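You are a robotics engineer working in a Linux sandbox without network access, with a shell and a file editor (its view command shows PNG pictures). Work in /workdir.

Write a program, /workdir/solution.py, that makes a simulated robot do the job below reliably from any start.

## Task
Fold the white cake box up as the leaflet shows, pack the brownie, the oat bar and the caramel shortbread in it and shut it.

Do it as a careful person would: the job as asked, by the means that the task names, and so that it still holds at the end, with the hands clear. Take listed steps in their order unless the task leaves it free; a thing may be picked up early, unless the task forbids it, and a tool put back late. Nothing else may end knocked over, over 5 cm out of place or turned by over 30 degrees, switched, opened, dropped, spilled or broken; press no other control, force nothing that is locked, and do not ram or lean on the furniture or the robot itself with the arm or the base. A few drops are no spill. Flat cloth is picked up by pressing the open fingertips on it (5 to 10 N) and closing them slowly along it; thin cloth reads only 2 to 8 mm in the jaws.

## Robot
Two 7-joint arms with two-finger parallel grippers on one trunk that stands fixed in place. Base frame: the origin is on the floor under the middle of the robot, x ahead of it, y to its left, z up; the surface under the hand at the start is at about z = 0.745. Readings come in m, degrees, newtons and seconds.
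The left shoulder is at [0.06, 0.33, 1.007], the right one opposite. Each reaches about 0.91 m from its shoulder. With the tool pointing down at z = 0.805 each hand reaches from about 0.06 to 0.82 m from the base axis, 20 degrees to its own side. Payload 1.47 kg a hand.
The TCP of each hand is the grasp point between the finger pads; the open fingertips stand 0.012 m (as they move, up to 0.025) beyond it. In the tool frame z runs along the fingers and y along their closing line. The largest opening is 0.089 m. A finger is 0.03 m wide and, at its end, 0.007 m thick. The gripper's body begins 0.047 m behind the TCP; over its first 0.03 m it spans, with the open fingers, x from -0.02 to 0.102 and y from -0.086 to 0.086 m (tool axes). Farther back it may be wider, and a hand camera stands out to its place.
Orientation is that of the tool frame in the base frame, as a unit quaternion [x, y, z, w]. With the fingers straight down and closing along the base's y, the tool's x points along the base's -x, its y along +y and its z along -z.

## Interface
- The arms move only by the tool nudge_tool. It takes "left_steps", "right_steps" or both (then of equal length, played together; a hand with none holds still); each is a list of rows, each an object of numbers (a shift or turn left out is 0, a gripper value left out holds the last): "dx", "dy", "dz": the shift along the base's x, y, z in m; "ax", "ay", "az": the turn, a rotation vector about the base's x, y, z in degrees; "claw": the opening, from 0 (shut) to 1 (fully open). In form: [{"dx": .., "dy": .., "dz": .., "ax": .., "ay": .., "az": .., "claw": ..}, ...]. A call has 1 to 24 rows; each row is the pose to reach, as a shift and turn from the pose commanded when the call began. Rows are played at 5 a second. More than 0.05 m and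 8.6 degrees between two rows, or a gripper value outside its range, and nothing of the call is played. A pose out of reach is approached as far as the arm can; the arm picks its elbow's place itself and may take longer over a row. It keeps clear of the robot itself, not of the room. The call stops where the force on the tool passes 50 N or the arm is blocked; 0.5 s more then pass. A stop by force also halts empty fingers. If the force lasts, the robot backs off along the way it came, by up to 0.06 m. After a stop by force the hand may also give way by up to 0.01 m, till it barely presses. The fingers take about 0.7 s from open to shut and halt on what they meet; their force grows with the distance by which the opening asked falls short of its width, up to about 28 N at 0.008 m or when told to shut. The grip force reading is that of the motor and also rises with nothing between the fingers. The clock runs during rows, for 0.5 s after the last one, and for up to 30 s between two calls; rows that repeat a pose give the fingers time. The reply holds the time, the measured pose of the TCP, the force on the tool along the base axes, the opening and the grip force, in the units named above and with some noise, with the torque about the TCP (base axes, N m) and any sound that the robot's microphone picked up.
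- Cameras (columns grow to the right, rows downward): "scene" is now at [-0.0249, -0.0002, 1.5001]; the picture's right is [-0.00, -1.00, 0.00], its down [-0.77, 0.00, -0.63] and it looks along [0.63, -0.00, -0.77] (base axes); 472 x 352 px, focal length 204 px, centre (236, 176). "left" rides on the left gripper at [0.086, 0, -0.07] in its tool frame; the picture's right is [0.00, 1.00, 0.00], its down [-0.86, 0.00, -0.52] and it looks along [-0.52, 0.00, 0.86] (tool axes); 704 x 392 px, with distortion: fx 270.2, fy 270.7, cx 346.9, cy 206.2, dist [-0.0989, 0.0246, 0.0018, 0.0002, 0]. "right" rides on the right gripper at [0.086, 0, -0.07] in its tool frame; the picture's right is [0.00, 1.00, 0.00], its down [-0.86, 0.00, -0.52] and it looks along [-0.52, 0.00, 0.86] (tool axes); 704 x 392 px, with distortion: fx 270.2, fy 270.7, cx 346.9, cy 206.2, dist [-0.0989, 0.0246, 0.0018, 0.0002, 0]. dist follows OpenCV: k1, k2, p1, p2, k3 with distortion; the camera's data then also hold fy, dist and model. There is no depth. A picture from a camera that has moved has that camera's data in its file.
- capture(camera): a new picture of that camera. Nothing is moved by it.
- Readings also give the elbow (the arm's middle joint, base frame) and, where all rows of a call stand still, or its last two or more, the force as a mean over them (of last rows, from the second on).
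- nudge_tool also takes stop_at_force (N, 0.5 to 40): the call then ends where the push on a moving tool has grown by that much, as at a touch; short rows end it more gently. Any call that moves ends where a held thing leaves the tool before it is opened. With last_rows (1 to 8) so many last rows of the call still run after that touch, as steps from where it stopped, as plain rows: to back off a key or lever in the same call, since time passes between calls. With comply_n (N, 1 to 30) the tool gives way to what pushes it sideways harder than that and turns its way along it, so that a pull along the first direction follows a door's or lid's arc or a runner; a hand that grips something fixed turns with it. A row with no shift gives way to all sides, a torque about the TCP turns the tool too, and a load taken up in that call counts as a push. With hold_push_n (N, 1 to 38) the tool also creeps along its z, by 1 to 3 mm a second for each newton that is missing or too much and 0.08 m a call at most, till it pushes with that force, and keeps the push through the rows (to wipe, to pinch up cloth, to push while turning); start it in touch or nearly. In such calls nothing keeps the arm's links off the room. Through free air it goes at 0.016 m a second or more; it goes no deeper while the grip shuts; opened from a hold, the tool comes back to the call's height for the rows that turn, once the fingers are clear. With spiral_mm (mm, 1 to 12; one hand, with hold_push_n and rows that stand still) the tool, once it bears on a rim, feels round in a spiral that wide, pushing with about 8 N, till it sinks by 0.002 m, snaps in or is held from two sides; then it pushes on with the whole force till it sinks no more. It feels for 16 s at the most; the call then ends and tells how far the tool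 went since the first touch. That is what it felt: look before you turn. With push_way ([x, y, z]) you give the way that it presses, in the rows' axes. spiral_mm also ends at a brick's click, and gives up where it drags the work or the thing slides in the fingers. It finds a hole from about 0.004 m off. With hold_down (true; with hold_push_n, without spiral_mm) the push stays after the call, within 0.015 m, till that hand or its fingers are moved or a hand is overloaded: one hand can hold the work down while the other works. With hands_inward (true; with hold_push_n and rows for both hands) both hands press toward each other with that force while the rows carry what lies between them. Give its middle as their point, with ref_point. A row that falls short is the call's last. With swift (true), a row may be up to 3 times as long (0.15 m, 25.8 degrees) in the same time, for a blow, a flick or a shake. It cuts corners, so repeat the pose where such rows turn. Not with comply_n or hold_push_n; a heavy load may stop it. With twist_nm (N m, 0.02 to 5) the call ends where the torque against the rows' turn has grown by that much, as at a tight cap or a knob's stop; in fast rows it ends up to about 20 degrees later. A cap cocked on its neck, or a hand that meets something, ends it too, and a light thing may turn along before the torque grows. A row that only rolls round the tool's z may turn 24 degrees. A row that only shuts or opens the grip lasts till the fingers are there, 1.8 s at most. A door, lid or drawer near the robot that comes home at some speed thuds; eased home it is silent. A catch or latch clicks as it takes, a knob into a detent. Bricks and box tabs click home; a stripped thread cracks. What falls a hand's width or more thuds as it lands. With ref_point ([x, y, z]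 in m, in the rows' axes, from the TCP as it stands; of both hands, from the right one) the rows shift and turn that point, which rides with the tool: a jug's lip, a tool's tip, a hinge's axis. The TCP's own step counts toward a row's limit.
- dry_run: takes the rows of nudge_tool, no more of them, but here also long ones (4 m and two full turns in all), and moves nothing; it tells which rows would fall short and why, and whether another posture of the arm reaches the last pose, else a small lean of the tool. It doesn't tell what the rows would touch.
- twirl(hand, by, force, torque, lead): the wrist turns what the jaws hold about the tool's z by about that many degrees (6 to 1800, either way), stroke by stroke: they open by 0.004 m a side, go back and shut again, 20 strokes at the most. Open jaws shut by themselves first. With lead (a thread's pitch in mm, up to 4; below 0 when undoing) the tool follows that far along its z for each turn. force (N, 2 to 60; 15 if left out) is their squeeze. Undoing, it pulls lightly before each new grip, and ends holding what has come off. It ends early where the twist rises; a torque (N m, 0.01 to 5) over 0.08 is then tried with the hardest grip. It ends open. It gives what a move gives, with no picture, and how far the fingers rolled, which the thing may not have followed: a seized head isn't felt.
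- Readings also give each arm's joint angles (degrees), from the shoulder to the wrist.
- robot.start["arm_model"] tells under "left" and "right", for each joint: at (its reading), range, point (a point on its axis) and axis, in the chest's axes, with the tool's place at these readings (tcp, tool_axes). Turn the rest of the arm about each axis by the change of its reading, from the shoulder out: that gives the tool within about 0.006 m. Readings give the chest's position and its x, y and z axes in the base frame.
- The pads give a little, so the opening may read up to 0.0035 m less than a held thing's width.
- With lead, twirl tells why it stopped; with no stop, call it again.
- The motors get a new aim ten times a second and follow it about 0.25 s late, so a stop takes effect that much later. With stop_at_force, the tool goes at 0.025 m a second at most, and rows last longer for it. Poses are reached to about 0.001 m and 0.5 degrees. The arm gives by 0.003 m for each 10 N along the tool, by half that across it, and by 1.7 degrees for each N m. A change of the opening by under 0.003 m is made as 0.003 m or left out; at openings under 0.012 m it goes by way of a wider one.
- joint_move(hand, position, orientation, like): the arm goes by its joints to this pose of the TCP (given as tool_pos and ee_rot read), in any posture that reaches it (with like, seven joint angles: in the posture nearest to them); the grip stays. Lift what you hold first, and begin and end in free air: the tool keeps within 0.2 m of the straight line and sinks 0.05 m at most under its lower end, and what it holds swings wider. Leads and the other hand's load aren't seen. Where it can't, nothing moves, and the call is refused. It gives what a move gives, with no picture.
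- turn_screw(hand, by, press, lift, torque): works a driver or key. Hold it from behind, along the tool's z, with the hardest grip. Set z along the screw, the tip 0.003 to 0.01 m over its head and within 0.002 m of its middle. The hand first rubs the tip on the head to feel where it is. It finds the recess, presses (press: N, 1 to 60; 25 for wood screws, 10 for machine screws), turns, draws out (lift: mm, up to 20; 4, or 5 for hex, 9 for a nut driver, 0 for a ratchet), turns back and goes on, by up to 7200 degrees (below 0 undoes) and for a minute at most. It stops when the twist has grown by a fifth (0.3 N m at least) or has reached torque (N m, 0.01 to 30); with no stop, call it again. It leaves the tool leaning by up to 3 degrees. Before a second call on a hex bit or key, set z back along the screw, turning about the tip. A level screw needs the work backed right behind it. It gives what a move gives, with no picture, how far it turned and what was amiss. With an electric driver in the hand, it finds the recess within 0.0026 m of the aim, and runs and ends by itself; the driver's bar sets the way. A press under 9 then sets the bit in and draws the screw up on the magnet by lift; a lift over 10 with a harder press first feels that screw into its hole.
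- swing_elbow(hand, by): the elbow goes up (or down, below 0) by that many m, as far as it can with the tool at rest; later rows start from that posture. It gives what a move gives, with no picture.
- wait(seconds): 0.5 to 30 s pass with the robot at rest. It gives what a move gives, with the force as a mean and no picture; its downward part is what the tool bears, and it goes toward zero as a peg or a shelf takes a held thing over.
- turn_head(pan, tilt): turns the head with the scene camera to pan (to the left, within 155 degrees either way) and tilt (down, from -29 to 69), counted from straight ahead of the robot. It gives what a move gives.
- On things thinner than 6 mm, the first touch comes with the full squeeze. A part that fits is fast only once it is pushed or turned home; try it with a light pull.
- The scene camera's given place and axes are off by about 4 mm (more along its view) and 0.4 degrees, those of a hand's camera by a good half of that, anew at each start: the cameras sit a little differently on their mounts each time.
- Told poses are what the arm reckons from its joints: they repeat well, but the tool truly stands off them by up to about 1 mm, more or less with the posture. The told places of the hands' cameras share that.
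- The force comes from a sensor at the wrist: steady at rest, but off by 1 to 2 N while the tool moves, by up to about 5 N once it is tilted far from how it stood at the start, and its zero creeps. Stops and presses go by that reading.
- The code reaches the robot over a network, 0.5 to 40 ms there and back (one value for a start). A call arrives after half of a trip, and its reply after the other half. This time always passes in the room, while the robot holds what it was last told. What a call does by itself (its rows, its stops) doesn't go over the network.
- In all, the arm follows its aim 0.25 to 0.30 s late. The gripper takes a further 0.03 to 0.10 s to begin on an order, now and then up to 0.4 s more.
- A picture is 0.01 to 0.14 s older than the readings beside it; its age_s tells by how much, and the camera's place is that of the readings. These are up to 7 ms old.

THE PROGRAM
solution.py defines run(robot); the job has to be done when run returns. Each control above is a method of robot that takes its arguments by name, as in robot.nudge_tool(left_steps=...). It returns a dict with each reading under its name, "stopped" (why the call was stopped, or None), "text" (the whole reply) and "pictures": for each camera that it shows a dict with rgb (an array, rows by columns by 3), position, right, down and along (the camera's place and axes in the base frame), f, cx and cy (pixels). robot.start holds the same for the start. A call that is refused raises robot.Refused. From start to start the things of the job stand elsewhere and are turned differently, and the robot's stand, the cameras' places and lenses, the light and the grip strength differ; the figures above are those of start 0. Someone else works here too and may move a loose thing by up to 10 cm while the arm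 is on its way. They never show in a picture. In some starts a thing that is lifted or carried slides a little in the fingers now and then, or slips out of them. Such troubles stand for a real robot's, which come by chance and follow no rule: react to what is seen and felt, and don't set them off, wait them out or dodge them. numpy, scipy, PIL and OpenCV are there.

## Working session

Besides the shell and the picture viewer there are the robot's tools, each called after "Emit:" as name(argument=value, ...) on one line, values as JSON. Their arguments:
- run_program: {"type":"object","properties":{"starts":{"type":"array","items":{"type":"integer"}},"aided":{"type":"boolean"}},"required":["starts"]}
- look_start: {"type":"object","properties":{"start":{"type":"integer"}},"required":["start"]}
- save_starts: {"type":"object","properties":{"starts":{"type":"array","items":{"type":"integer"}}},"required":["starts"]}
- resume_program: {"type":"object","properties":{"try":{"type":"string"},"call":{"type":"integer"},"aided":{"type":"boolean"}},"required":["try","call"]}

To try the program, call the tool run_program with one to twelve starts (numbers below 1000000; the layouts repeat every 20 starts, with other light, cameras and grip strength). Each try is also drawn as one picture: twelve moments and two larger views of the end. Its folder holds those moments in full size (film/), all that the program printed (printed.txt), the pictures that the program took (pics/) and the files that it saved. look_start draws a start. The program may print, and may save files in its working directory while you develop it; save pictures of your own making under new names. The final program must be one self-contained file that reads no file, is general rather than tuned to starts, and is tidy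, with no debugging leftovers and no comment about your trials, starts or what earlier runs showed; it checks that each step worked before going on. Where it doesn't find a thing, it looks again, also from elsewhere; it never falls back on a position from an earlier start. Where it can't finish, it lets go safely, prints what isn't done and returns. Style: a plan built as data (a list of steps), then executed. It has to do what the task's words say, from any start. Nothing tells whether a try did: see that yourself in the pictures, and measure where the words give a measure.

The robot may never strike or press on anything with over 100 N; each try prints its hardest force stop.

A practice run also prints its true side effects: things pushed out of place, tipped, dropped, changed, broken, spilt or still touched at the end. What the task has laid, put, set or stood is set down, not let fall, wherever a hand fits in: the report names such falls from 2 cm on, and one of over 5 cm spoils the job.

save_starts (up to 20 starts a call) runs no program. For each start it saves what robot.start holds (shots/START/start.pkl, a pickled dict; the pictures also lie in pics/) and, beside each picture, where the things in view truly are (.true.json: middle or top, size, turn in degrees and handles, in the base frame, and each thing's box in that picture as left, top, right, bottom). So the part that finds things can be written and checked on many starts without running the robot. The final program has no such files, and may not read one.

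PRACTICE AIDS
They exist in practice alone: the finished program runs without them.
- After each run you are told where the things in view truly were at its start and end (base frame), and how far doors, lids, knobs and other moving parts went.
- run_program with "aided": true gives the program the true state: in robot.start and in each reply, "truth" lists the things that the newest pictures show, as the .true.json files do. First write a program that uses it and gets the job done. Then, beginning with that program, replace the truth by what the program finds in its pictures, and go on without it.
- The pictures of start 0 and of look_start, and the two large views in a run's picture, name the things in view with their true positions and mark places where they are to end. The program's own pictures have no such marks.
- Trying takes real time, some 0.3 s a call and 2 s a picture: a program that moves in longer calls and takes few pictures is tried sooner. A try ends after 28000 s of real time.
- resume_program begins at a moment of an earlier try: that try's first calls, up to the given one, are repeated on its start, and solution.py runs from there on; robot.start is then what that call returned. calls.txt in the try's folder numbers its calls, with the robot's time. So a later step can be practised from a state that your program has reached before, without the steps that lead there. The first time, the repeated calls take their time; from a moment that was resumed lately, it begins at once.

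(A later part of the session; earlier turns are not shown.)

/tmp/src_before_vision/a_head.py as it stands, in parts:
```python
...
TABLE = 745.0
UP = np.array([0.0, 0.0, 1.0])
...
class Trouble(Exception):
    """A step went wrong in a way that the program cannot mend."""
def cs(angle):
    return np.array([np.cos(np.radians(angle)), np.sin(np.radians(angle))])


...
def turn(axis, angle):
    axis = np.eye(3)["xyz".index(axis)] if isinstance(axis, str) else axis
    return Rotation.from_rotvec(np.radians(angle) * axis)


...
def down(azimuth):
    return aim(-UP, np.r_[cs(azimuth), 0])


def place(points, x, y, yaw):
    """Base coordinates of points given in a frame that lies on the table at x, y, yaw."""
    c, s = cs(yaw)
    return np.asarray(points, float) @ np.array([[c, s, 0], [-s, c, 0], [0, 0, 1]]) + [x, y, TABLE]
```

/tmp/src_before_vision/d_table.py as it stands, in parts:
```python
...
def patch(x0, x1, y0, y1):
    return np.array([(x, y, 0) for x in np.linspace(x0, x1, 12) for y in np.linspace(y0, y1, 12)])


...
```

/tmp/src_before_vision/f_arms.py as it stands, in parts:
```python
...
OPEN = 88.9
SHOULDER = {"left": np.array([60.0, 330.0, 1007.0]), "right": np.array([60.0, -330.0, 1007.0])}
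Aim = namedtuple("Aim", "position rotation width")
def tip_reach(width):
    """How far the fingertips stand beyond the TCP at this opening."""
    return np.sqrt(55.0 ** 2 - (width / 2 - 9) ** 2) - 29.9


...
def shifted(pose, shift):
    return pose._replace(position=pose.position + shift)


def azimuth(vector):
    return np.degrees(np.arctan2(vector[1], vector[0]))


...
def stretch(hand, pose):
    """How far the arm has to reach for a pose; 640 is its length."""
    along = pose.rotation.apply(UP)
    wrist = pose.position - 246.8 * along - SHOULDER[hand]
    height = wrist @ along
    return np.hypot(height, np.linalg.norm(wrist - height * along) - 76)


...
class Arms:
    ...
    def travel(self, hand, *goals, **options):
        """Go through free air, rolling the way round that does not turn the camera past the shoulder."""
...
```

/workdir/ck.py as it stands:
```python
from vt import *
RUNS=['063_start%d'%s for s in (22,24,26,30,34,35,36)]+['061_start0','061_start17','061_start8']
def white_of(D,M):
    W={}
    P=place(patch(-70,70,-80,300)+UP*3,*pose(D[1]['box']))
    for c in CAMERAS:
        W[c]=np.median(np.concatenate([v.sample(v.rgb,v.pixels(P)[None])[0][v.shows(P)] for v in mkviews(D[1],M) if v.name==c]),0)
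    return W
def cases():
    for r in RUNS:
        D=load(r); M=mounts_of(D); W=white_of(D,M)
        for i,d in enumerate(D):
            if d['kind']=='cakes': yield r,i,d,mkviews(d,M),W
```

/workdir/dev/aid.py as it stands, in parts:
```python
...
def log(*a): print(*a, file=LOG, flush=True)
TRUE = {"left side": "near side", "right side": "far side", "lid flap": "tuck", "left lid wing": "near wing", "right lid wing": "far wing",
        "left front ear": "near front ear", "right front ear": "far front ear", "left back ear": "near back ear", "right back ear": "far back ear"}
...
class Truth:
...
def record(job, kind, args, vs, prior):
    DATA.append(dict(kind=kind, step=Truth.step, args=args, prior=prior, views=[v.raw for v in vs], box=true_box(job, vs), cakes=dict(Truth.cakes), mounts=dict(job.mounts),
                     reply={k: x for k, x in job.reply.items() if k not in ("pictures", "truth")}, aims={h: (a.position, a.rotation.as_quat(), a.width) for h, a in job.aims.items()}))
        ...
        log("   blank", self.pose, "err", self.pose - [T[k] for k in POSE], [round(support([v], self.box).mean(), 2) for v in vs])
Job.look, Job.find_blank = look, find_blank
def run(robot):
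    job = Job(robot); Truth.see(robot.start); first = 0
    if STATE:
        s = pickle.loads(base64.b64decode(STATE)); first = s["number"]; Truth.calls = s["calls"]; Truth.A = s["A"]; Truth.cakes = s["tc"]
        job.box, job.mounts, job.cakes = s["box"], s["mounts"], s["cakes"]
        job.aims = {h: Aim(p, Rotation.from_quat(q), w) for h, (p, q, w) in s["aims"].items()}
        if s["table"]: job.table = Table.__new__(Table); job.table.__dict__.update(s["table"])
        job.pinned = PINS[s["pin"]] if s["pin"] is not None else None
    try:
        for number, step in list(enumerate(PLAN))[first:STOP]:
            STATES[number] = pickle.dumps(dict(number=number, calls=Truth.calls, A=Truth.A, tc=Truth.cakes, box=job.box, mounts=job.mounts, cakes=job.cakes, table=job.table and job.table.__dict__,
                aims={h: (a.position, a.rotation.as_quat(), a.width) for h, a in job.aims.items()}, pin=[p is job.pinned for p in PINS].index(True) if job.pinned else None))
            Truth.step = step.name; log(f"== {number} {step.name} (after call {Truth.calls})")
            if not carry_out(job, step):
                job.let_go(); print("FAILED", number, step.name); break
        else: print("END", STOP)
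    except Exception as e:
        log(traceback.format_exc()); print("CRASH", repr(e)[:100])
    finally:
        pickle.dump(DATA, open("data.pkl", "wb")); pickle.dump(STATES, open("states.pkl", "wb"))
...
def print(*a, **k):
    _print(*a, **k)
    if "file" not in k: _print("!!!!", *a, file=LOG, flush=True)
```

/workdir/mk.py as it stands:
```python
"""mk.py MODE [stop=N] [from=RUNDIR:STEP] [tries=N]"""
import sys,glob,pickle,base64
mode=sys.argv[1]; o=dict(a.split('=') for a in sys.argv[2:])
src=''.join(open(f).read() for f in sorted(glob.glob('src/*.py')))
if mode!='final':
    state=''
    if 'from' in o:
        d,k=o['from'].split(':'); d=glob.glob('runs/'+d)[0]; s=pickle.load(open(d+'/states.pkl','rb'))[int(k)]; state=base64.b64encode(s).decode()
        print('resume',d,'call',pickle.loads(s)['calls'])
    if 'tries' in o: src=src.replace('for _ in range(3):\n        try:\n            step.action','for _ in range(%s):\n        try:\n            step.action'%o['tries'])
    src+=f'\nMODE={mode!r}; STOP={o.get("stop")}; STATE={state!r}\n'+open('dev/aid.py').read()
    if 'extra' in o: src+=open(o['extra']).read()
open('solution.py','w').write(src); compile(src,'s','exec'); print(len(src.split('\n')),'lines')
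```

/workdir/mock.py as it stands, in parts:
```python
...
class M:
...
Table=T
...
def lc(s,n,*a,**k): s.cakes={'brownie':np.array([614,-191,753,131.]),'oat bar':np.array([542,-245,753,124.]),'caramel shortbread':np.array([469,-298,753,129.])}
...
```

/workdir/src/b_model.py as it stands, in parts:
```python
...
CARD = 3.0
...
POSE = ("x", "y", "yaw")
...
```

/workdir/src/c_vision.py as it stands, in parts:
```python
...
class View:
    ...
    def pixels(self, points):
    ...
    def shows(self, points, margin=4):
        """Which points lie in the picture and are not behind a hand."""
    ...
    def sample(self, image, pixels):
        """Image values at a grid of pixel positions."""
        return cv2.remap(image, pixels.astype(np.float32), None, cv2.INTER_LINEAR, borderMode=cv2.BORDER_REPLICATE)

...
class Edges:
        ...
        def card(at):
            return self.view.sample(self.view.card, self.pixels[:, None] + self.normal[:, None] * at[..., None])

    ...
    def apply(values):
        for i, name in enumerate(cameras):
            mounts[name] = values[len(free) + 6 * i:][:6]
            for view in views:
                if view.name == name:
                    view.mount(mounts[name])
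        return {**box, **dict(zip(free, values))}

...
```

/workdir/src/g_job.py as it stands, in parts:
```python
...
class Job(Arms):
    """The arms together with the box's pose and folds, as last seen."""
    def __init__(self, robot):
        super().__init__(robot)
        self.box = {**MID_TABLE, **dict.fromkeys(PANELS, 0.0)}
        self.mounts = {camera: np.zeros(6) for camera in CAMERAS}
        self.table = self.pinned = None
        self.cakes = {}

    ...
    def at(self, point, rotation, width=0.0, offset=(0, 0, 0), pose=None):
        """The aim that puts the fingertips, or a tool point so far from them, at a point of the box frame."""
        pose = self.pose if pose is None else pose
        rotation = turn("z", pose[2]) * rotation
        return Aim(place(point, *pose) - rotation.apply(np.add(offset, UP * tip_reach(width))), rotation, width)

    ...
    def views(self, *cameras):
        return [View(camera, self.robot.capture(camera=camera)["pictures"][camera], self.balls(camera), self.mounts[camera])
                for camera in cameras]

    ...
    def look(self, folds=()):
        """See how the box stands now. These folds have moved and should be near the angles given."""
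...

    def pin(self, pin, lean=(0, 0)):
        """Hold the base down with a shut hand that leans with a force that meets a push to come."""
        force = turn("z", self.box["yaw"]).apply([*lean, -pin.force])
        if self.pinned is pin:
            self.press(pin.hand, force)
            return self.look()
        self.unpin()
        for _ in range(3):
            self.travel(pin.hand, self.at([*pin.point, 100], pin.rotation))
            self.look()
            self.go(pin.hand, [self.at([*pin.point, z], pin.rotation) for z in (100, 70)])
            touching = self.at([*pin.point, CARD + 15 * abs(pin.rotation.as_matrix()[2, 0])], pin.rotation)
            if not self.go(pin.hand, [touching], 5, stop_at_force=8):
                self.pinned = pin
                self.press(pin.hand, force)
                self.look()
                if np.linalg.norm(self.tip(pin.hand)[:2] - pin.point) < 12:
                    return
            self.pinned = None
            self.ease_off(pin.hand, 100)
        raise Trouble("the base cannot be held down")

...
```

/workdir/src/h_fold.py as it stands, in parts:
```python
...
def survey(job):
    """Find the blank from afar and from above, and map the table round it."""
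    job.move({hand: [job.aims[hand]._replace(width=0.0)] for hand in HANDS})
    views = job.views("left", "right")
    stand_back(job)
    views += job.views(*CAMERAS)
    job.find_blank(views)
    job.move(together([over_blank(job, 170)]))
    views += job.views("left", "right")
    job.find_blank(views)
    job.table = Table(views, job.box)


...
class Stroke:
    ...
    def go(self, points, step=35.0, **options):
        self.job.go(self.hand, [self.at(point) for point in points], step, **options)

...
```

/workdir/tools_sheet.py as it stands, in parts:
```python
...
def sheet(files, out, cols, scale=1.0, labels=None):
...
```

View /workdir/view/a.png

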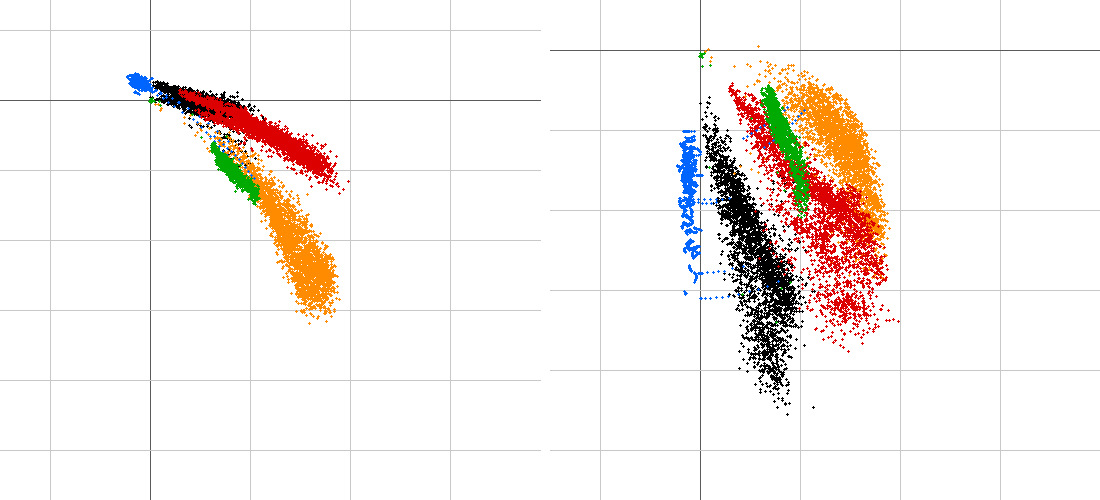

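```bash
cd /workdir && cat > src/e_cakes.py <<'E'
# ---------------------------------------------------------------- the cakes

Cake = namedtuple("Cake", "length width height squeeze slot camera")
CAKES = {"brownie": Cake(55, 55, 24, 6.3, (-40, 26), 0),
         "oat bar": Cake(85, 45, 22, 2.7, (18, -30), 0),
         "caramel shortbread": Cake(72, 42, 22, 2.0, (30, 38), 90)}
GROUNDS = {"slate": 8.0, "wood": 0.0, "card": CARD}

# Each stuff's colour against the white card, in shade and in glint: log of red / green, blue / green, green.
COLOURS = {"brownie": ((0.20, -0.05, -1.9), (0.05, 0.02, -0.7)),
           "oat bar": ((0.43, -0.70, -1.1), (0.26, -0.28, -0.25)),
           "caramel shortbread": ((0.42, -0.22, -1.4), (0.13, 0.0, -0.4)),
           "slate": ((-0.03, 0.06, -1.5), (-0.03, 0.06, -0.55)),
           "wood": ((0.26, -0.35, -1.1), (0.16, -0.18, -0.25)),
           "card": ((0.03, -0.05, -0.8), (0.0, 0.0, 0.2)),
           "finger": ((0.03, -0.03, -2.3), (0.0, -0.01, -1.2))}


def stuffs(view, white):
    """For each stuff a picture of how likely each pixel is to show it."""
    weights = np.float32([1, 1, 0.12])
    red, green, blue = cv2.split(np.log((cv2.GaussianBlur(view.rgb, (0, 0), 1) + 3) / (white + 3)))
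    colour = np.dstack([red - green, blue - green, green]) * weights
    likes = []
    for shade, glint in np.float32(list(COLOURS.values())) * weights:
        way = glint - shade
        nearest = shade + np.clip((colour - shade) @ way / (way @ way), 0, 1)[..., None] * way
        likes.append(np.exp(np.linalg.norm(colour - nearest, axis=2) / -0.02) + 1e-30)
    return dict(zip(COLOURS, likes / np.sum(likes, 0)))


def square(middle, reach, cell, z=0.0):
    offsets = np.arange(-int(reach / cell), int(reach / cell) + 1) * cell
    return np.stack(np.meshgrid(offsets + middle[0], offsets + middle[1], [z], indexing="ij"), -1)[:, :, 0]


def match_cake(view, likely, name, bottoms, cell, yaws):
    """The best score and place (x, y, bottom, yaw) for a cake's footprint on a grid of points."""
    kind, tops = CAKES[name], bottoms + UP * CAKES[name].height
    below = view.sample(sum(likely[cake] for cake in CAKES), view.pixels(bottoms)) + ~view.shows(bottoms)
    solid = (2 * np.minimum(view.sample(likely[name], view.pixels(tops)), below) - 1) * view.shows(tops)
    best = (-1.0, None)
    for yaw in yaws:
        local = square((0, 0), 58, cell) @ turn("z", yaw).as_matrix()
        outside = (np.abs(local[..., :2]) - (kind.length / 2, kind.width / 2)).max(-1)
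        inside = np.clip(0.5 - outside / cell, 0, 1)
        ring = np.clip(0.5 - (outside - 7) / cell, 0, 1) - inside
        scores = cv2.filter2D(solid, -1, 0.65 * inside / inside.sum() - 0.35 * ring / ring.sum(), borderType=cv2.BORDER_CONSTANT)
        if scores.max() > best[0]:
            best = scores.max(), np.r_[bottoms[np.unravel_index(scores.argmax(), scores.shape)], yaw]
    return best


def find_cake(view, white, name, middle, reach):
    """A cake's place (x, y, bottom, yaw) within reach of a point, or None."""
    likely = stuffs(view, white)
    _, rough = match_cake(view, likely, name, square(middle, reach + 50, 3, TABLE + 5), 3, range(0, 180, 6))
    around = square(rough, 60, 3, TABLE + 5)
    ground = max(GROUNDS, key=lambda stuff: (view.sample(likely[stuff], view.pixels(around)) * view.shows(around)).sum())
    score, found = match_cake(view, likely, name, square(rough, 65, 1, TABLE + GROUNDS[ground]), 1, rough[3] + np.arange(-7, 8))
    return found if score > 0.62 else None


E
cat > t2.py <<'E'
from ck import *
import collections
St=collections.defaultdict(list); bad=[]
for r,i,d,V,W in cases():
    v=V[0]; likely=stuffs(v,W['right'])
    for n,c in d['cakes'].items():
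        K=CAKES[n]; P=place(patch(-K.length/2,K.length/2,-K.width/2,K.width/2)+UP*(c[2]-TABLE+K.height),c[0],c[1],c[3]); vis=v.shows(P).mean()
        if d['args'][0] not in ('all',n): continue
        t=time.time(); s0,rough=match_cake(v,likely,n,square((600,-100),350,3,TABLE+5),3,range(0,180,6))
        around = square(rough, 60, 3, TABLE + 5)
        ground = max(GROUNDS, key=lambda stuff: (v.sample(likely[stuff], v.pixels(around)) * v.shows(around)).sum())
        s,f=match_cake(v,likely,n,square(rough,65,1,TABLE+GROUNDS[ground]),1,rough[3]+np.arange(-7,8))
        e=f-c[:4]; p=90 if n=='brownie' else 180; e[3]=(e[3]+p/2)%p-p/2; e[:2]=turn('z',-c[3]).apply(np.r_[e[:2],0])[:2]
        if vis>.9 and np.abs(e[:2]).max()<3.5 and abs(e[3])<4 and abs(e[2])<1.5 and s>.62: St[n].append([s*100,*e])
        else: print(r[4:],i,n[:3],'vis %.2f s %.2f'%(vis,s),e); bad.append((v,likely))
for n,a in St.items(): a=np.array(a); print(n,len(a),a.mean(0),a.std(0),a.min(0))
print(time.time()-t)
E
python3 t2.py
```

```text
start22 2 bro vis 1.00 s 0.40 [0. 0. 0. 0.]
start22 2 car vis 1.00 s 0.61 [-1.4  6.3  0.  -2. ]
start22 4 bro vis 1.00 s 0.59 [-0.8  0.7  0.   0. ]
start22 8 car vis 1.00 s 0.59 [ 0.6  0.8  0.  -1. ]
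start24 2 bro vis 1.00 s 0.48 [-1.  -0.1  0.   3. ]
start24 3 bro vis 1.00 s 0.59 [0. 0. 0. 3.]
start24 4 bro vis 1.00 s 0.54 [ 2.   0.1  0.  -1. ]
start26 2 oat vis 0.87 s 0.73 [0.2 1.  0.  1. ]
start26 2 car vis 0.00 s 0.14 [  73.8 -429.8   -8.   -39. ]
start26 4 bro vis 1.00 s 0.59 [ 0.9 -0.3  0.   0. ]
start30 2 bro vis 0.00 s 0.29 [134.1 533.7  -8.    4. ]
start30 4 bro vis 1.00 s 0.58 [ 0.  0.  0. -2.]
start34 2 bro vis 1.00 s 0.60 [-0.5  0.9  0.   2. ]
start34 4 bro vis 1.00 s 0.52 [-0.5  0.9  0.   2. ]
start34 5 oat vis 1.00 s 0.47 [0.8 0.6 0.  0. ]
start34 6 oat vis 1.00 s 0.51 [-0.6  0.8  0.   2. ]
start35 2 bro vis 0.40 s 0.33 [ 0.8 -2.1  0.   1. ]
start36 2 bro vis 0.09 s 0.30 [408.4 142.4  -8.   20. ]
start36 2 oat vis 0.72 s 0.60 [-0.9 -0.5  0.   0. ]
start36 5 oat vis 1.00 s 0.45 [-1.8  1.3  0.  -1. ]
start36 6 oat vis 1.00 s 0.51 [-1.4  0.4  0.  -1. ]
start0 40 bro vis 1.00 s 0.65 [ 0.1 -3.6  0.  -2. ]
start0 43 bro vis 0.00 s 0.47 [-514.2   20.6   -5.   -29. ]
start0 47 oat vis 1.00 s 0.52 [3. 1. 0. 0.]
start0 48 car vis 0.25 s 0.23 [-0.5 -0.9  0.  -2. ]
start17 38 bro vis 0.75 s 0.48 [-0.7 -2.1  0.   0. ]
start17 41 bro vis 0.00 s 0.12 [403.8 123.   -5.    4. ]
start17 45 oat vis 1.00 s 0.45 [-1. -1.  0. -1.]
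start8 39 bro vis 0.00 s 0.11 [-27.9  35.2   0.    1. ]
start8 42 bro vis 0.00 s 0.14 [  10.2 -263.2   -8.   -40. ]
start8 46 oat vis 1.00 s 0.34 [-2.   0.1  0.   0. ]
start8 50 car vis 1.00 s 0.89 [ 4.  -0.3  0.   0. ]
oat bar 21 [74.5 -0.1  0.2  0.  -0.2] [6.4 1.1 0.9 0.  0.6] [62.4 -1.7 -2.5  0.  -1. ]
brownie 12 [70.1  0.  -0.4  0.  -0.1] [3.7 0.8 1.3 0.  1. ] [64.2 -1.5 -3.3  0.  -2. ]
caramel shortbread 23 [81.3 -0.2 -0.3  0.  -0.1] [6.8 1.3 0.8 0.  0.6] [65.  -3.  -2.1  0.  -1. ]
0.2123570442199707
```

```bash
cd /workdir && cat > t3.py <<'E'
from ck import *
want={('063_start22',2):'brownie',('061_start8',46):'oat bar',('063_start34',5):'oat bar',('063_start24',4):'brownie',('061_start0',43):None}
C=np.array([(255,0,255),(0,140,255),(0,0,220),(255,100,0),(0,170,0),(255,255,255),(0,0,0)],float); ims=[]
for r,i,d,V,W in cases():
    if (r,i) in want and want[r,i]:
        v=V[0]; L=stuffs(v,W['right']); c=d['cakes'][want[r,i]]; p=v.pixels(c[:3]).astype(int); x0,y0=np.clip(p[0]-140,0,424),np.clip(p[1]-100,0,192)
        ims+=[np.clip(v.rgb[y0:y0+200,x0:x0+280,::-1]*1.4,0,255).astype(np.uint8),(np.dstack(list(L.values()))@C).astype(np.uint8)[y0:y0+200,x0:x0+280]]
sheet(ims,'view/a.png',4)
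E
python3 t3.py
```

```text
(no output)
```

View /workdir/view/a.png

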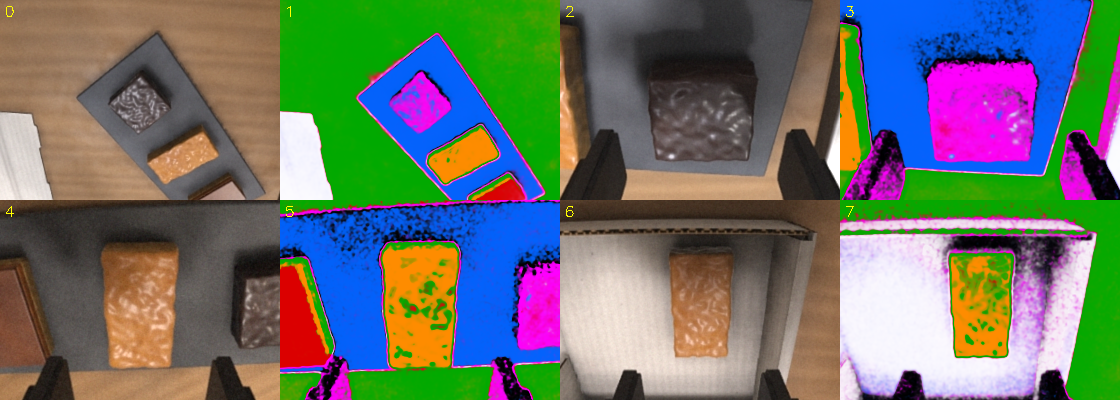

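```bash
cd /workdir && python3 - <<'E'
s=open('src/e_cakes.py').read()
s=s.replace('''    red, green, blue = cv2.split(np.log((cv2.GaussianBlur(view.rgb, (0, 0), 1) + 3) / (white + 3)))
''','''    matt = cv2.morphologyEx(cv2.GaussianBlur(view.rgb, (0, 0), 0.7), cv2.MORPH_OPEN, np.ones((7, 7)))
    red, green, blue = cv2.split(np.log((matt + 3) / (white + 3)))
''').replace("(0.26, -0.28, -0.25)","(0.25, -0.30, -0.3)").replace("(0.16, -0.18, -0.25)","(0.16, -0.20, -0.3)").replace("(0.05, 0.02, -0.7)","(0.04, 0.02, -0.8)").replace("/ -0.02)","/ -0.015)")
open('src/e_cakes.py','w').write(s)
E
python3 t2.py
```

```text
start22 8 car vis 1.00 s 0.60 [ 0.6  0.8  0.  -1. ]
start24 2 bro vis 1.00 s 0.61 [-0.8 -3.   0.  -1. ]
start26 2 oat vis 0.87 s 0.74 [-1.   0.2  0.   1. ]
start26 2 car vis 0.00 s 0.14 [  73.8 -429.8   -8.   -40. ]
start26 3 bro vis 1.00 s 0.77 [ 0.9 -3.5  0.   0. ]
start30 2 bro vis 0.00 s 0.43 [135.1 533.7  -8.    0. ]
start34 6 oat vis 1.00 s 0.57 [-0.6  0.8  0.   2. ]
start35 2 bro vis 0.40 s 0.46 [-231.2  420.7   -8.    34. ]
start36 2 bro vis 0.09 s 0.43 [409.2 140.5  -8.   20. ]
start36 2 oat vis 0.72 s 0.61 [0. 0. 0. 0.]
start0 40 bro vis 1.00 s 0.71 [ 0.1 -3.6  0.  -1. ]
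start0 43 bro vis 0.00 s 0.62 [-513.7   21.5   -5.   -29. ]
start0 47 oat vis 1.00 s 0.62 [3. 1. 0. 0.]
start0 48 car vis 0.25 s 0.28 [-0.1 -2.2  0.  -2. ]
start17 38 bro vis 0.75 s 0.51 [-0.7 -2.1  0.   0. ]
start17 41 bro vis 0.00 s 0.12 [403.8 123.   -5.    4. ]
start8 39 bro vis 0.00 s 0.11 [-27.8  33.8   0.    1. ]
start8 42 bro vis 0.00 s 0.16 [  10.9 -262.4   -8.   -40. ]
start8 46 oat vis 1.00 s 0.52 [-2.   0.1  0.   0. ]
start8 50 car vis 1.00 s 0.90 [ 4.  -0.3  0.   0. ]
brownie 19 [75.4  0.1  0.1  0.   0.1] [5.3 0.7 1.1 0.  1.4] [63.  -1.2 -2.6  0.  -3. ]
oat bar 25 [77.9 -0.4  0.2  0.  -0.4] [7.2 1.3 0.9 0.  0.6] [62.5 -3.1 -2.5  0.  -1. ]
caramel shortbread 24 [84.4 -0.1 -0.3  0.   0. ] [6.5 1.2 0.9 0.  0.5] [63.3 -3.  -2.3  0.  -1. ]
0.21722173690795898
```

```bash
cd /workdir && python3 - <<'E'
s=open('src/e_cakes.py').read()
a=s.index("def find_cake(")
s=s[:a]+'''def find_cake(view, white, name, middle, reach, edge):
    """A cake's place (x, y, bottom, yaw) within reach of a point and beyond the table's edge, or None."""
    likely, cells = stuffs(view, white), square(middle, reach + 50, 3, TABLE + 5)
    _, rough = match_cake(view, likely, name, cells[cells[:, 0, 0] > edge], 3, range(0, 180, 6))
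    around = square(rough, 60, 3, TABLE + 5)
    ground = max(GROUNDS, key=lambda stuff: (view.sample(likely[stuff], view.pixels(around)) * view.shows(around)).sum())
    if ground != "wood":
        likely["oat bar"] = likely["oat bar"] + likely["wood"] / 2
    score, found = match_cake(view, likely, name, square(rough, 65, 1, TABLE + GROUNDS[ground]), 1, rough[3] + np.arange(-7, 8))
    return found if score > 0.48 else None


def gaps(points, x, y, yaw, length, width):
    """How far points lie outside a rectangle on the table."""
    return (np.abs(turn("z", -yaw).apply(points - (x, y, 0))[:, :2]) - (length / 2, width / 2)).max(1)


'''
open('src/e_cakes.py','w').write(s)
s=open('src/g_job.py').read()
s=s.replace('''        self.table = self.pinned = None
''','''        self.table = self.white = self.pinned = self.vacated = None
''')
s=s.replace('''    def pin(self, pin, lean=(0, 0)):''','''    def look_for(self, name, middle, reach):
        """Seek a cake round a point with the right hand's camera. Tells whether it is found."""
        self.cakes.pop(name, None)
        found = find_cake(*self.views("right"), self.white, name, middle, reach, self.table.edge)
        if found is not None:
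            self.cakes[name] = found
        return found is not None

    def pin(self, pin, lean=(0, 0)):''')
open('src/g_job.py','w').write(s)
s=open('src/h_fold.py').read()
s=s.replace('''    job.table = Table(views, job.box)
''','''    card, view = place(patch(-70, 70, -100, 100), *job.pose), views[-1]
    job.white = np.median(view.sample(view.rgb, view.pixels(card[None, view.shows(card)]))[0], axis=0)
    job.table = Table(views, job.box)
''')
open('src/h_fold.py','w').write(s)
s=open('dev/aid.py').read()
s=s.replace("Job.look, Job.find_blank = look, find_blank\n",'''_look_for = Job.look_for
def look_for(self, name, middle, reach):
    ok = _look_for(self, name, middle, reach); record(self, "cakes", (name, middle, reach), Truth.views, dict(self.box)); DATA[-1]["white"] = self.white
    log("   cake", name, self.cakes.get(name), "true", Truth.cakes.get(name), name in Truth.fresh)
    return ok
Job.look, Job.find_blank, Job.look_for = look, find_blank, look_for
''').replace('job.box, job.mounts, job.cakes = s["box"], s["mounts"], s["cakes"]','job.box, job.mounts, job.cakes, job.white, job.vacated = s["box"], s["mounts"], s["cakes"], s.get("white"), s.get("vacated")').replace("cakes=job.cakes, table","cakes=job.cakes, white=job.white, vacated=job.vacated, table")
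open('dev/aid.py','w').write(s)
s=open('mk.py').read()
s=s.replace("""src.replace('for _ in range(3):\\n        try:\\n            step.action','for _ in range(%s):\\n        try:\\n            step.action'%o['tries'])""","""src.replace('troubled = False\\n    for _ in range(3):','troubled = False\\n    for _ in range(%s):'%o['tries'])""")
open('mk.py','w').write(s)
E
cat > src/i_pack.py <<'E'
# ---------------------------------------------------------------- packing

Grip = namedtuple("Grip", "twist size lean")
VANTAGES = [Aim(np.array([x, y, 985.0]), turn("y", -lean) * down(0), OPEN)
            for x, y, lean in ((600, -200, 26), (520, -200, 0), (560, 30, 12), (700, -260, 30))]


def on_cake(cake, grip, width, height=0.0):
    """The aim that holds a cake at a place (x, y, bottom, yaw), with the fingertips 7 mm above its bottom."""
    rotation = turn("z", cake[3] + grip.twist) * turn("y", -grip.lean) * down(0)
    tips = cake[:3] + UP * (7 + 15 * cs(grip.lean)[1] + height)
    return Aim(tips - rotation.apply(UP * tip_reach(grip.size)), rotation, width)


def in_box(job, name, y=None, bottom=CARD):
    """A cake's place in the box, or a place on its way there."""
    (x, slot_y), yaw = CAKES[name].slot, CAKES[name].yaw
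    return np.r_[place((x, slot_y if y is None else y, bottom), *job.pose), job.box["yaw"] + yaw]


def seek_cake(job, name):
    job.travel("right", shifted(job.aims["right"], UP * max(900 - job.aims["right"].position[2], 0)))
    for vantage in VANTAGES:
        job.travel("right", vantage)
        if job.look_for(name, (620, -50), 350):
            return
    raise Trouble(f"the {name} is not found")


def choose_grip(job, name, across):
    """The grip across one of these sizes that has room for the fingers and is in reach with the least lean, or None."""
    kind, cake = CAKES[name], job.cakes[name]
    away = azimuth(cake[:2] - SHOULDER["right"][:2])

    def has_room(grip):
        tips, knuckles = (place(patch(-16, 16, -half, half), *cake[:2], cake[3] + grip.twist) for half in grip.size / 2 + np.array([12, 24]))
        inside = gaps(knuckles, *job.pose, 173, 173) < 0
        return (inside.all() or not inside.any()) and all(
            gaps(tips, *at[[0, 1, 3]], *CAKES[other][:2]).min() > 0 for other, at in job.cakes.items() if other != name)

    for lean in (0, 8, 16, 22, 30):
        grips = [Grip(twist, kind.length if twist % 180 else kind.width, lean) for twist in (0, 90, 180, 270)]
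        for grip in sorted(grips, key=lambda grip: -cs(cake[3] + grip.twist - away)[0]):
            if grip.size in across and has_room(grip) and all(
                    stretch("right", on_cake(cake, grip, 0, height)) < 632 for height in (0, 70)):
                return grip
    return None


def holding(job):
    return job.reply["right_grasp_force"] > 0.6


def carry(job, name, grip, places, step, **options):
    """Take the held cake through places."""
    way = [on_cake(cake, grip, job.aims["right"].width) for cake in places]
    ended = job.travel("right", *way, step=step, carrying=True, **options)
    if not holding(job):
        raise Trouble(f"the {name} has slipped out of the fingers")
    if ended:
        raise Trouble(f"the {name} meets something on its way")


def pick(job, name, across):
    """Look at a cake from close above, grip it lightly and lift it over the others. Gives the grip."""
    for _ in range(4):
        aimed, grip = job.cakes[name], choose_grip(job, name, across)
        if not grip:
            raise Trouble(f"the fingers cannot get at the {name}")
        opening = min(grip.size + 16, OPEN)
        job.travel("right", on_cake(aimed, grip, opening, 70))
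        if not job.look_for(name, aimed, 110):
            raise Trouble(f"the {name} is no longer there")
        cake = job.cakes[name]
        period = 90 if CAKES[name].length == CAKES[name].width else 180
        cake[3] = aimed[3] + (cake[3] - aimed[3] + period / 2) % period - period / 2
        if np.linalg.norm(cake - aimed) < 12:
            break
    job.go("right", [on_cake(cake, grip, opening, 32)])
    if job.go("right", [on_cake(cake, grip, opening)], 5, stop_at_force=5):
        raise Trouble(f"the fingers meet something beside the {name}")
    width = grip.size - CAKES[name].squeeze
    for _ in range(3):
        job.grip("right", grip.size + 8, grip.size + 4, grip.size + 4)
        job.grip("right", *[width] * 5)
        force = job.reply["right_grasp_force"]
        if 1.3 < force < 6:
            carry(job, name, grip, [cake + (0, 0, z, 0) for z in (4, 10, 33)], 10)
            return grip
        width += np.clip((force - 3) / 2, -1.2, 1.5)
    raise Trouble(f"the {name} is not felt between the fingers")


def set_down(job, name, grip, cake):
    carry(job, name, grip, [cake + (0, 0, 32, 0)], 15)
    carry(job, name, grip, [cake - (0, 0, 0.5, 0)], 4, stop_at_force=9)
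    job.grip("right", *grip.size + np.array([3, 7, 7]))
    job.go("right", [on_cake(cake, grip, grip.size + 7, 30)], 8)
    job.go("right", [on_cake(cake, grip, grip.size + 16, 90)])
    if not job.look_for(name, cake, 60):
        raise Trouble(f"the {name} is not where it was set down")


def packed(job, name):
    """Whether a cake lies in the box, clear of the lid's flaps and of the places of the cakes to come."""
    kind, cake = CAKES[name], job.cakes[name]
    points = place(patch(-kind.length / 2, kind.length / 2, -kind.width / 2, kind.width / 2), *cake[[0, 1, 3]])
    later = list(CAKES)[list(CAKES).index(name) + 1:]
    return gaps(points, *job.pose, 154, 160).max() < 0 and all(
        gaps(points, *in_box(job, other)[[0, 1, 3]], *CAKES[other][:2]).min() > 0 for other in later)


def pack(job, name):
    """Take a cake from where it lies and set it down in its place in the box."""
    kind = CAKES[name]
    seek_cake(job, name)
    job.look()
    if packed(job, name):
        return
    if not choose_grip(job, name, [kind.width]) and job.vacated is not None:
        grip = pick(job, name, [kind.width, min(kind.length, 75)])
        set_down(job, name, grip, np.r_[job.vacated[:3], job.cakes[name][3]])
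    grip = pick(job, name, [kind.width])
    origin = job.cakes[name]
    placing = grip._replace(twist=0)
    try:
        if gaps(origin[None, :3], *job.pose, 173, 173)[0] > 0:
            carry(job, name, placing, [in_box(job, name, -165, 41), in_box(job, name, -160, 68)], 20)
            job.look()
            carry(job, name, placing, [in_box(job, name, bottom=68)], 15)
        set_down(job, name, placing, in_box(job, name))
    except Trouble:
        if holding(job):
            job.go("right", [shifted(job.aims["right"], UP * 60)], 15)
            carry(job, name, grip, [origin + (0, 0, 70, 0)], 20)
            set_down(job, name, grip, origin)
        raise
    job.vacated = origin
    job.look()
    if not packed(job, name):
        raise Trouble(f"the {name} does not lie in its place")


E
sed -i 's/"length width height squeeze slot camera"/"length width height squeeze slot yaw"/' src/e_cakes.py
cat mock.py | head -60
```

```text
"""Kinematic smoke test of the steps: no physics, the box is put in each step's expected state."""
import sys,glob,pickle,numpy as np
from scipy.spatial.transform import Rotation as R
for f in sorted(glob.glob('/workdir/src/*.py')): exec(compile(open(f).read(),f,'exec'))
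D=pickle.load(open('runs/052_start3/data.pkl','rb'))
BODY=np.array([(x,y,z) for z,xs,ys in((-47,(-20,20),(-50,50)),(-90,(-38,38),(-55,55)),(-150,(-45,45),(-45,45)),(-50,(72,104),(-22,22)),(-80,(72,104),(-22,22))) for x in xs for y in ys],float)
class M:
    class Refused(Exception): pass
    def __init__(s):
        s.r=dict(D[0]['last']); s.r['text']='heard: click, click'; s.start=dict(s.r); s.t=0; s.reset()
    def reset(s): s.low=999; s.far=0; s.near=999
    def capture(s,camera): return {'pictures':D[1]['pics']}
    def joint_move(s,hand,position,orientation,like): s.r[hand+'_tool_pos']=position; s.r[hand+'_ee_rot']=orientation; return dict(s.r)
    def nudge_tool(s,**k):
        st={h:(np.array(s.r[h+'_tool_pos']),R.from_quat(s.r[h+'_ee_rot'])) for h in HANDS}
        n=len(k.get('left_steps') or k['right_steps']); assert 1<=n<=24; s.t+=n*.2+.5
        for i in range(n):
            for h in HANDS:
                if h+'_steps' not in k: continue
                row=k[h+'_steps'][i]; p=st[h][0]+[row.get(x,0) for x in('dx','dy','dz')]; r=R.from_rotvec([row.get(x,0) for x in('ax','ay','az')],degrees=True)*st[h][1]
                assert np.linalg.norm(p-s.r[h+'_tool_pos'])<=.05 and np.degrees((r*R.from_quat(s.r[h+'_ee_rot']).inv()).magnitude())<8.6
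                s.r[h+'_tool_pos']=p; s.r[h+'_ee_rot']=r.as_quat(); s.r[h+'_gripper_width']=row.get('claw',s.r[h+'_gripper_width']/.0889)*.0889
                s.r[h+'_force']=[0,0,k.get('hold_push_n',0)]; s.r[h+'_grasp_force']=3.5
                s.low=min(s.low,(p*1000+r.apply(BODY))[:,2].min()-745); s.far=max(s.far,stretch(h,Aim(p*1000,r,0)))
            a,b=[np.array(s.r[h+'_tool_pos'])*1000+R.from_quat(s.r[h+'_ee_rot']).apply([(0,0,0),(0,0,-90),(0,0,-150),(0,0,-230),(60,0,-70)]) for h in HANDS]
            d=np.linalg.norm(a[:,None]-b,axis=2)-np.add.outer([15,52,48,48,40],[15,52,48,48,40]); s.near=min(s.near,d.min())
        return dict(s.r)
P=np.array([float(x) for x in sys.argv[1:3]]+[0]) if len(sys.argv)>2 else np.array([480,150,0.])
class T:
    def __init__(s,*a): pass
    def best_place(s,fp): return P if fp is FOLDING_PRINT else np.array([max(P[0],448),150,0.])
    def way(s,a,b): return np.linspace(a,b,22)
Table=T
Job.look=lambda s,*a,**k:None; Job.find_blank=lambda s,v:None
def lc(s,n,*a,**k): s.cakes={'brownie':np.array([614,-191,753,131.]),'oat bar':np.array([542,-245,753,124.]),'caramel shortbread':np.array([469,-298,753,129.])}
Job.look_at_cakes=lc
m=M(); job=Job(m)
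for st in PLAN:
    m.reset()
    try: st.action(job,*st.arguments)
    except Trouble as e: print('   trouble',e)
    job.box.update({n:(0 if r==ANY else 90 if r[1]>90 else (r[0]+r[1])/2-4) for n,r in st.result.items()})
    print(f'{st.name:40s} t={m.t:4.0f} low={m.low:4.0f} stretch={m.far:4.0f} gap={m.near:4.0f}')
job.let_go()
```

```bash
cd /workdir && python3 - <<'E'
s=open('src/i_pack.py').read()
s=s.replace('''    try:
        if gaps(origin[None, :3], *job.pose, 173, 173)[0] > 0:
            carry(job, name, placing, [in_box(job, name, -165, 41), in_box(job, name, -160, 68)], 20)
            job.look()
            carry(job, name, placing, [in_box(job, name, bottom=68)], 15)
        set_down(job, name, placing, in_box(job, name))
''','''    try:
        if job.local(origin[:3])[1] < -140:
            carry(job, name, placing, [in_box(job, name, -165, 41), in_box(job, name, -160, 68)], 20)
        else:
            carry(job, name, grip, [origin + (0, 0, 66, 0)], 20)
        job.look()
        carry(job, name, placing, [in_box(job, name, bottom=68)], 15)
        set_down(job, name, placing, in_box(job, name))
''').replace('''    job.vacated = origin
''','''    if origin[2] == TABLE + GROUNDS["slate"]:
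        job.vacated = origin
''')
open('src/i_pack.py','w').write(s)
s=open('mock.py').read()
s=s.replace("    def way(s,a,b)","    edge=300\n    def way(s,a,b)")
a=s.index("def lc("); b=s.index("m=M()")
s=s[:a]+'''TRUE={'brownie':np.array([831,-340,753,86.]),'oat bar':np.array([742,-217,753,-77.]),'caramel shortbread':np.array([828,-193,753,-72.])}
def lf(s,n,mid,reach):
    if reach==60: TRUE[n]=np.array(mid); print('    set',n,mid.round())
    s.cakes[n]=TRUE[n].copy(); return True
Job.look_for=lf
'''+s[b:]
s=s.replace("{n:(0 if r==ANY else 90 if r[1]>90 else (r[0]+r[1])/2-4) for n,r in st.result.items()}","{n:r.usual for n,r in st.result.items()}").replace("Job.find_blank=lambda s,v:None","Job.find_blank=lambda s,v:s.box.update(zip(POSE,P))")
open('mock.py','w').write(s)
E
python3 mock.py 475 150 2>&1 | tail -32 | cut -c1-110; python3 mk.py vision
```

```text
   trouble the base cannot be held down
fold the near front ear in               t= 248 low= -16 stretch= 486 gap=  45
   trouble the base cannot be held down
fold the far front ear in                t= 334 low= -16 stretch= 416 gap= 123
   trouble the base cannot be held down
raise the front wall                     t= 408 low= -16 stretch= 352 gap= 123
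   trouble the base cannot be held down
roll the front wall over the ears        t= 483 low= -16 stretch= 352 gap= 123
slide the box to the packing place       t= 483 low= 999 stretch=   0 gap= 999
   trouble the base cannot be held down
fold the near back ear in                t= 567 low=   1 stretch= 544 gap= 112
   trouble the base cannot be held down
fold the far back ear in                 t= 639 low=   1 stretch= 544 gap= 112
   trouble the base cannot be held down
lift the lid                             t= 726 low= -72 stretch= 519 gap= 186
   trouble the base cannot be held down
raise the back wall                      t= 813 low= -75 stretch= 492 gap= 269
   trouble the base cannot be held down
fold the far wing                        t= 899 low= -70 stretch= 492 gap= 270
   trouble the base cannot be held down
fold the near wing                       t= 986 low= -76 stretch= 492 gap= 270
   trouble the base cannot be held down
fold the tuck                            t=1073 low= -73 stretch= 492 gap= 270
    set brownie [435. 176. 748.   0.]
pack the brownie                         t=1149 low=  29 stretch= 627 gap= 225
    set oat bar [493. 120. 748.   0.]
pack the oat bar                         t=1239 low=  80 stretch= 622 gap= 212
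    set caramel shortbread [ 742. -217.  753.  -72.]
    set caramel shortbread [505. 188. 748.  90.]
pack the caramel shortbread              t=1316 low=  73 stretch= 622 gap= 198
   trouble the tuck does not go in
shut the lid                             t=1376 low=  29 stretch= 599 gap= 136
1505 lines
```

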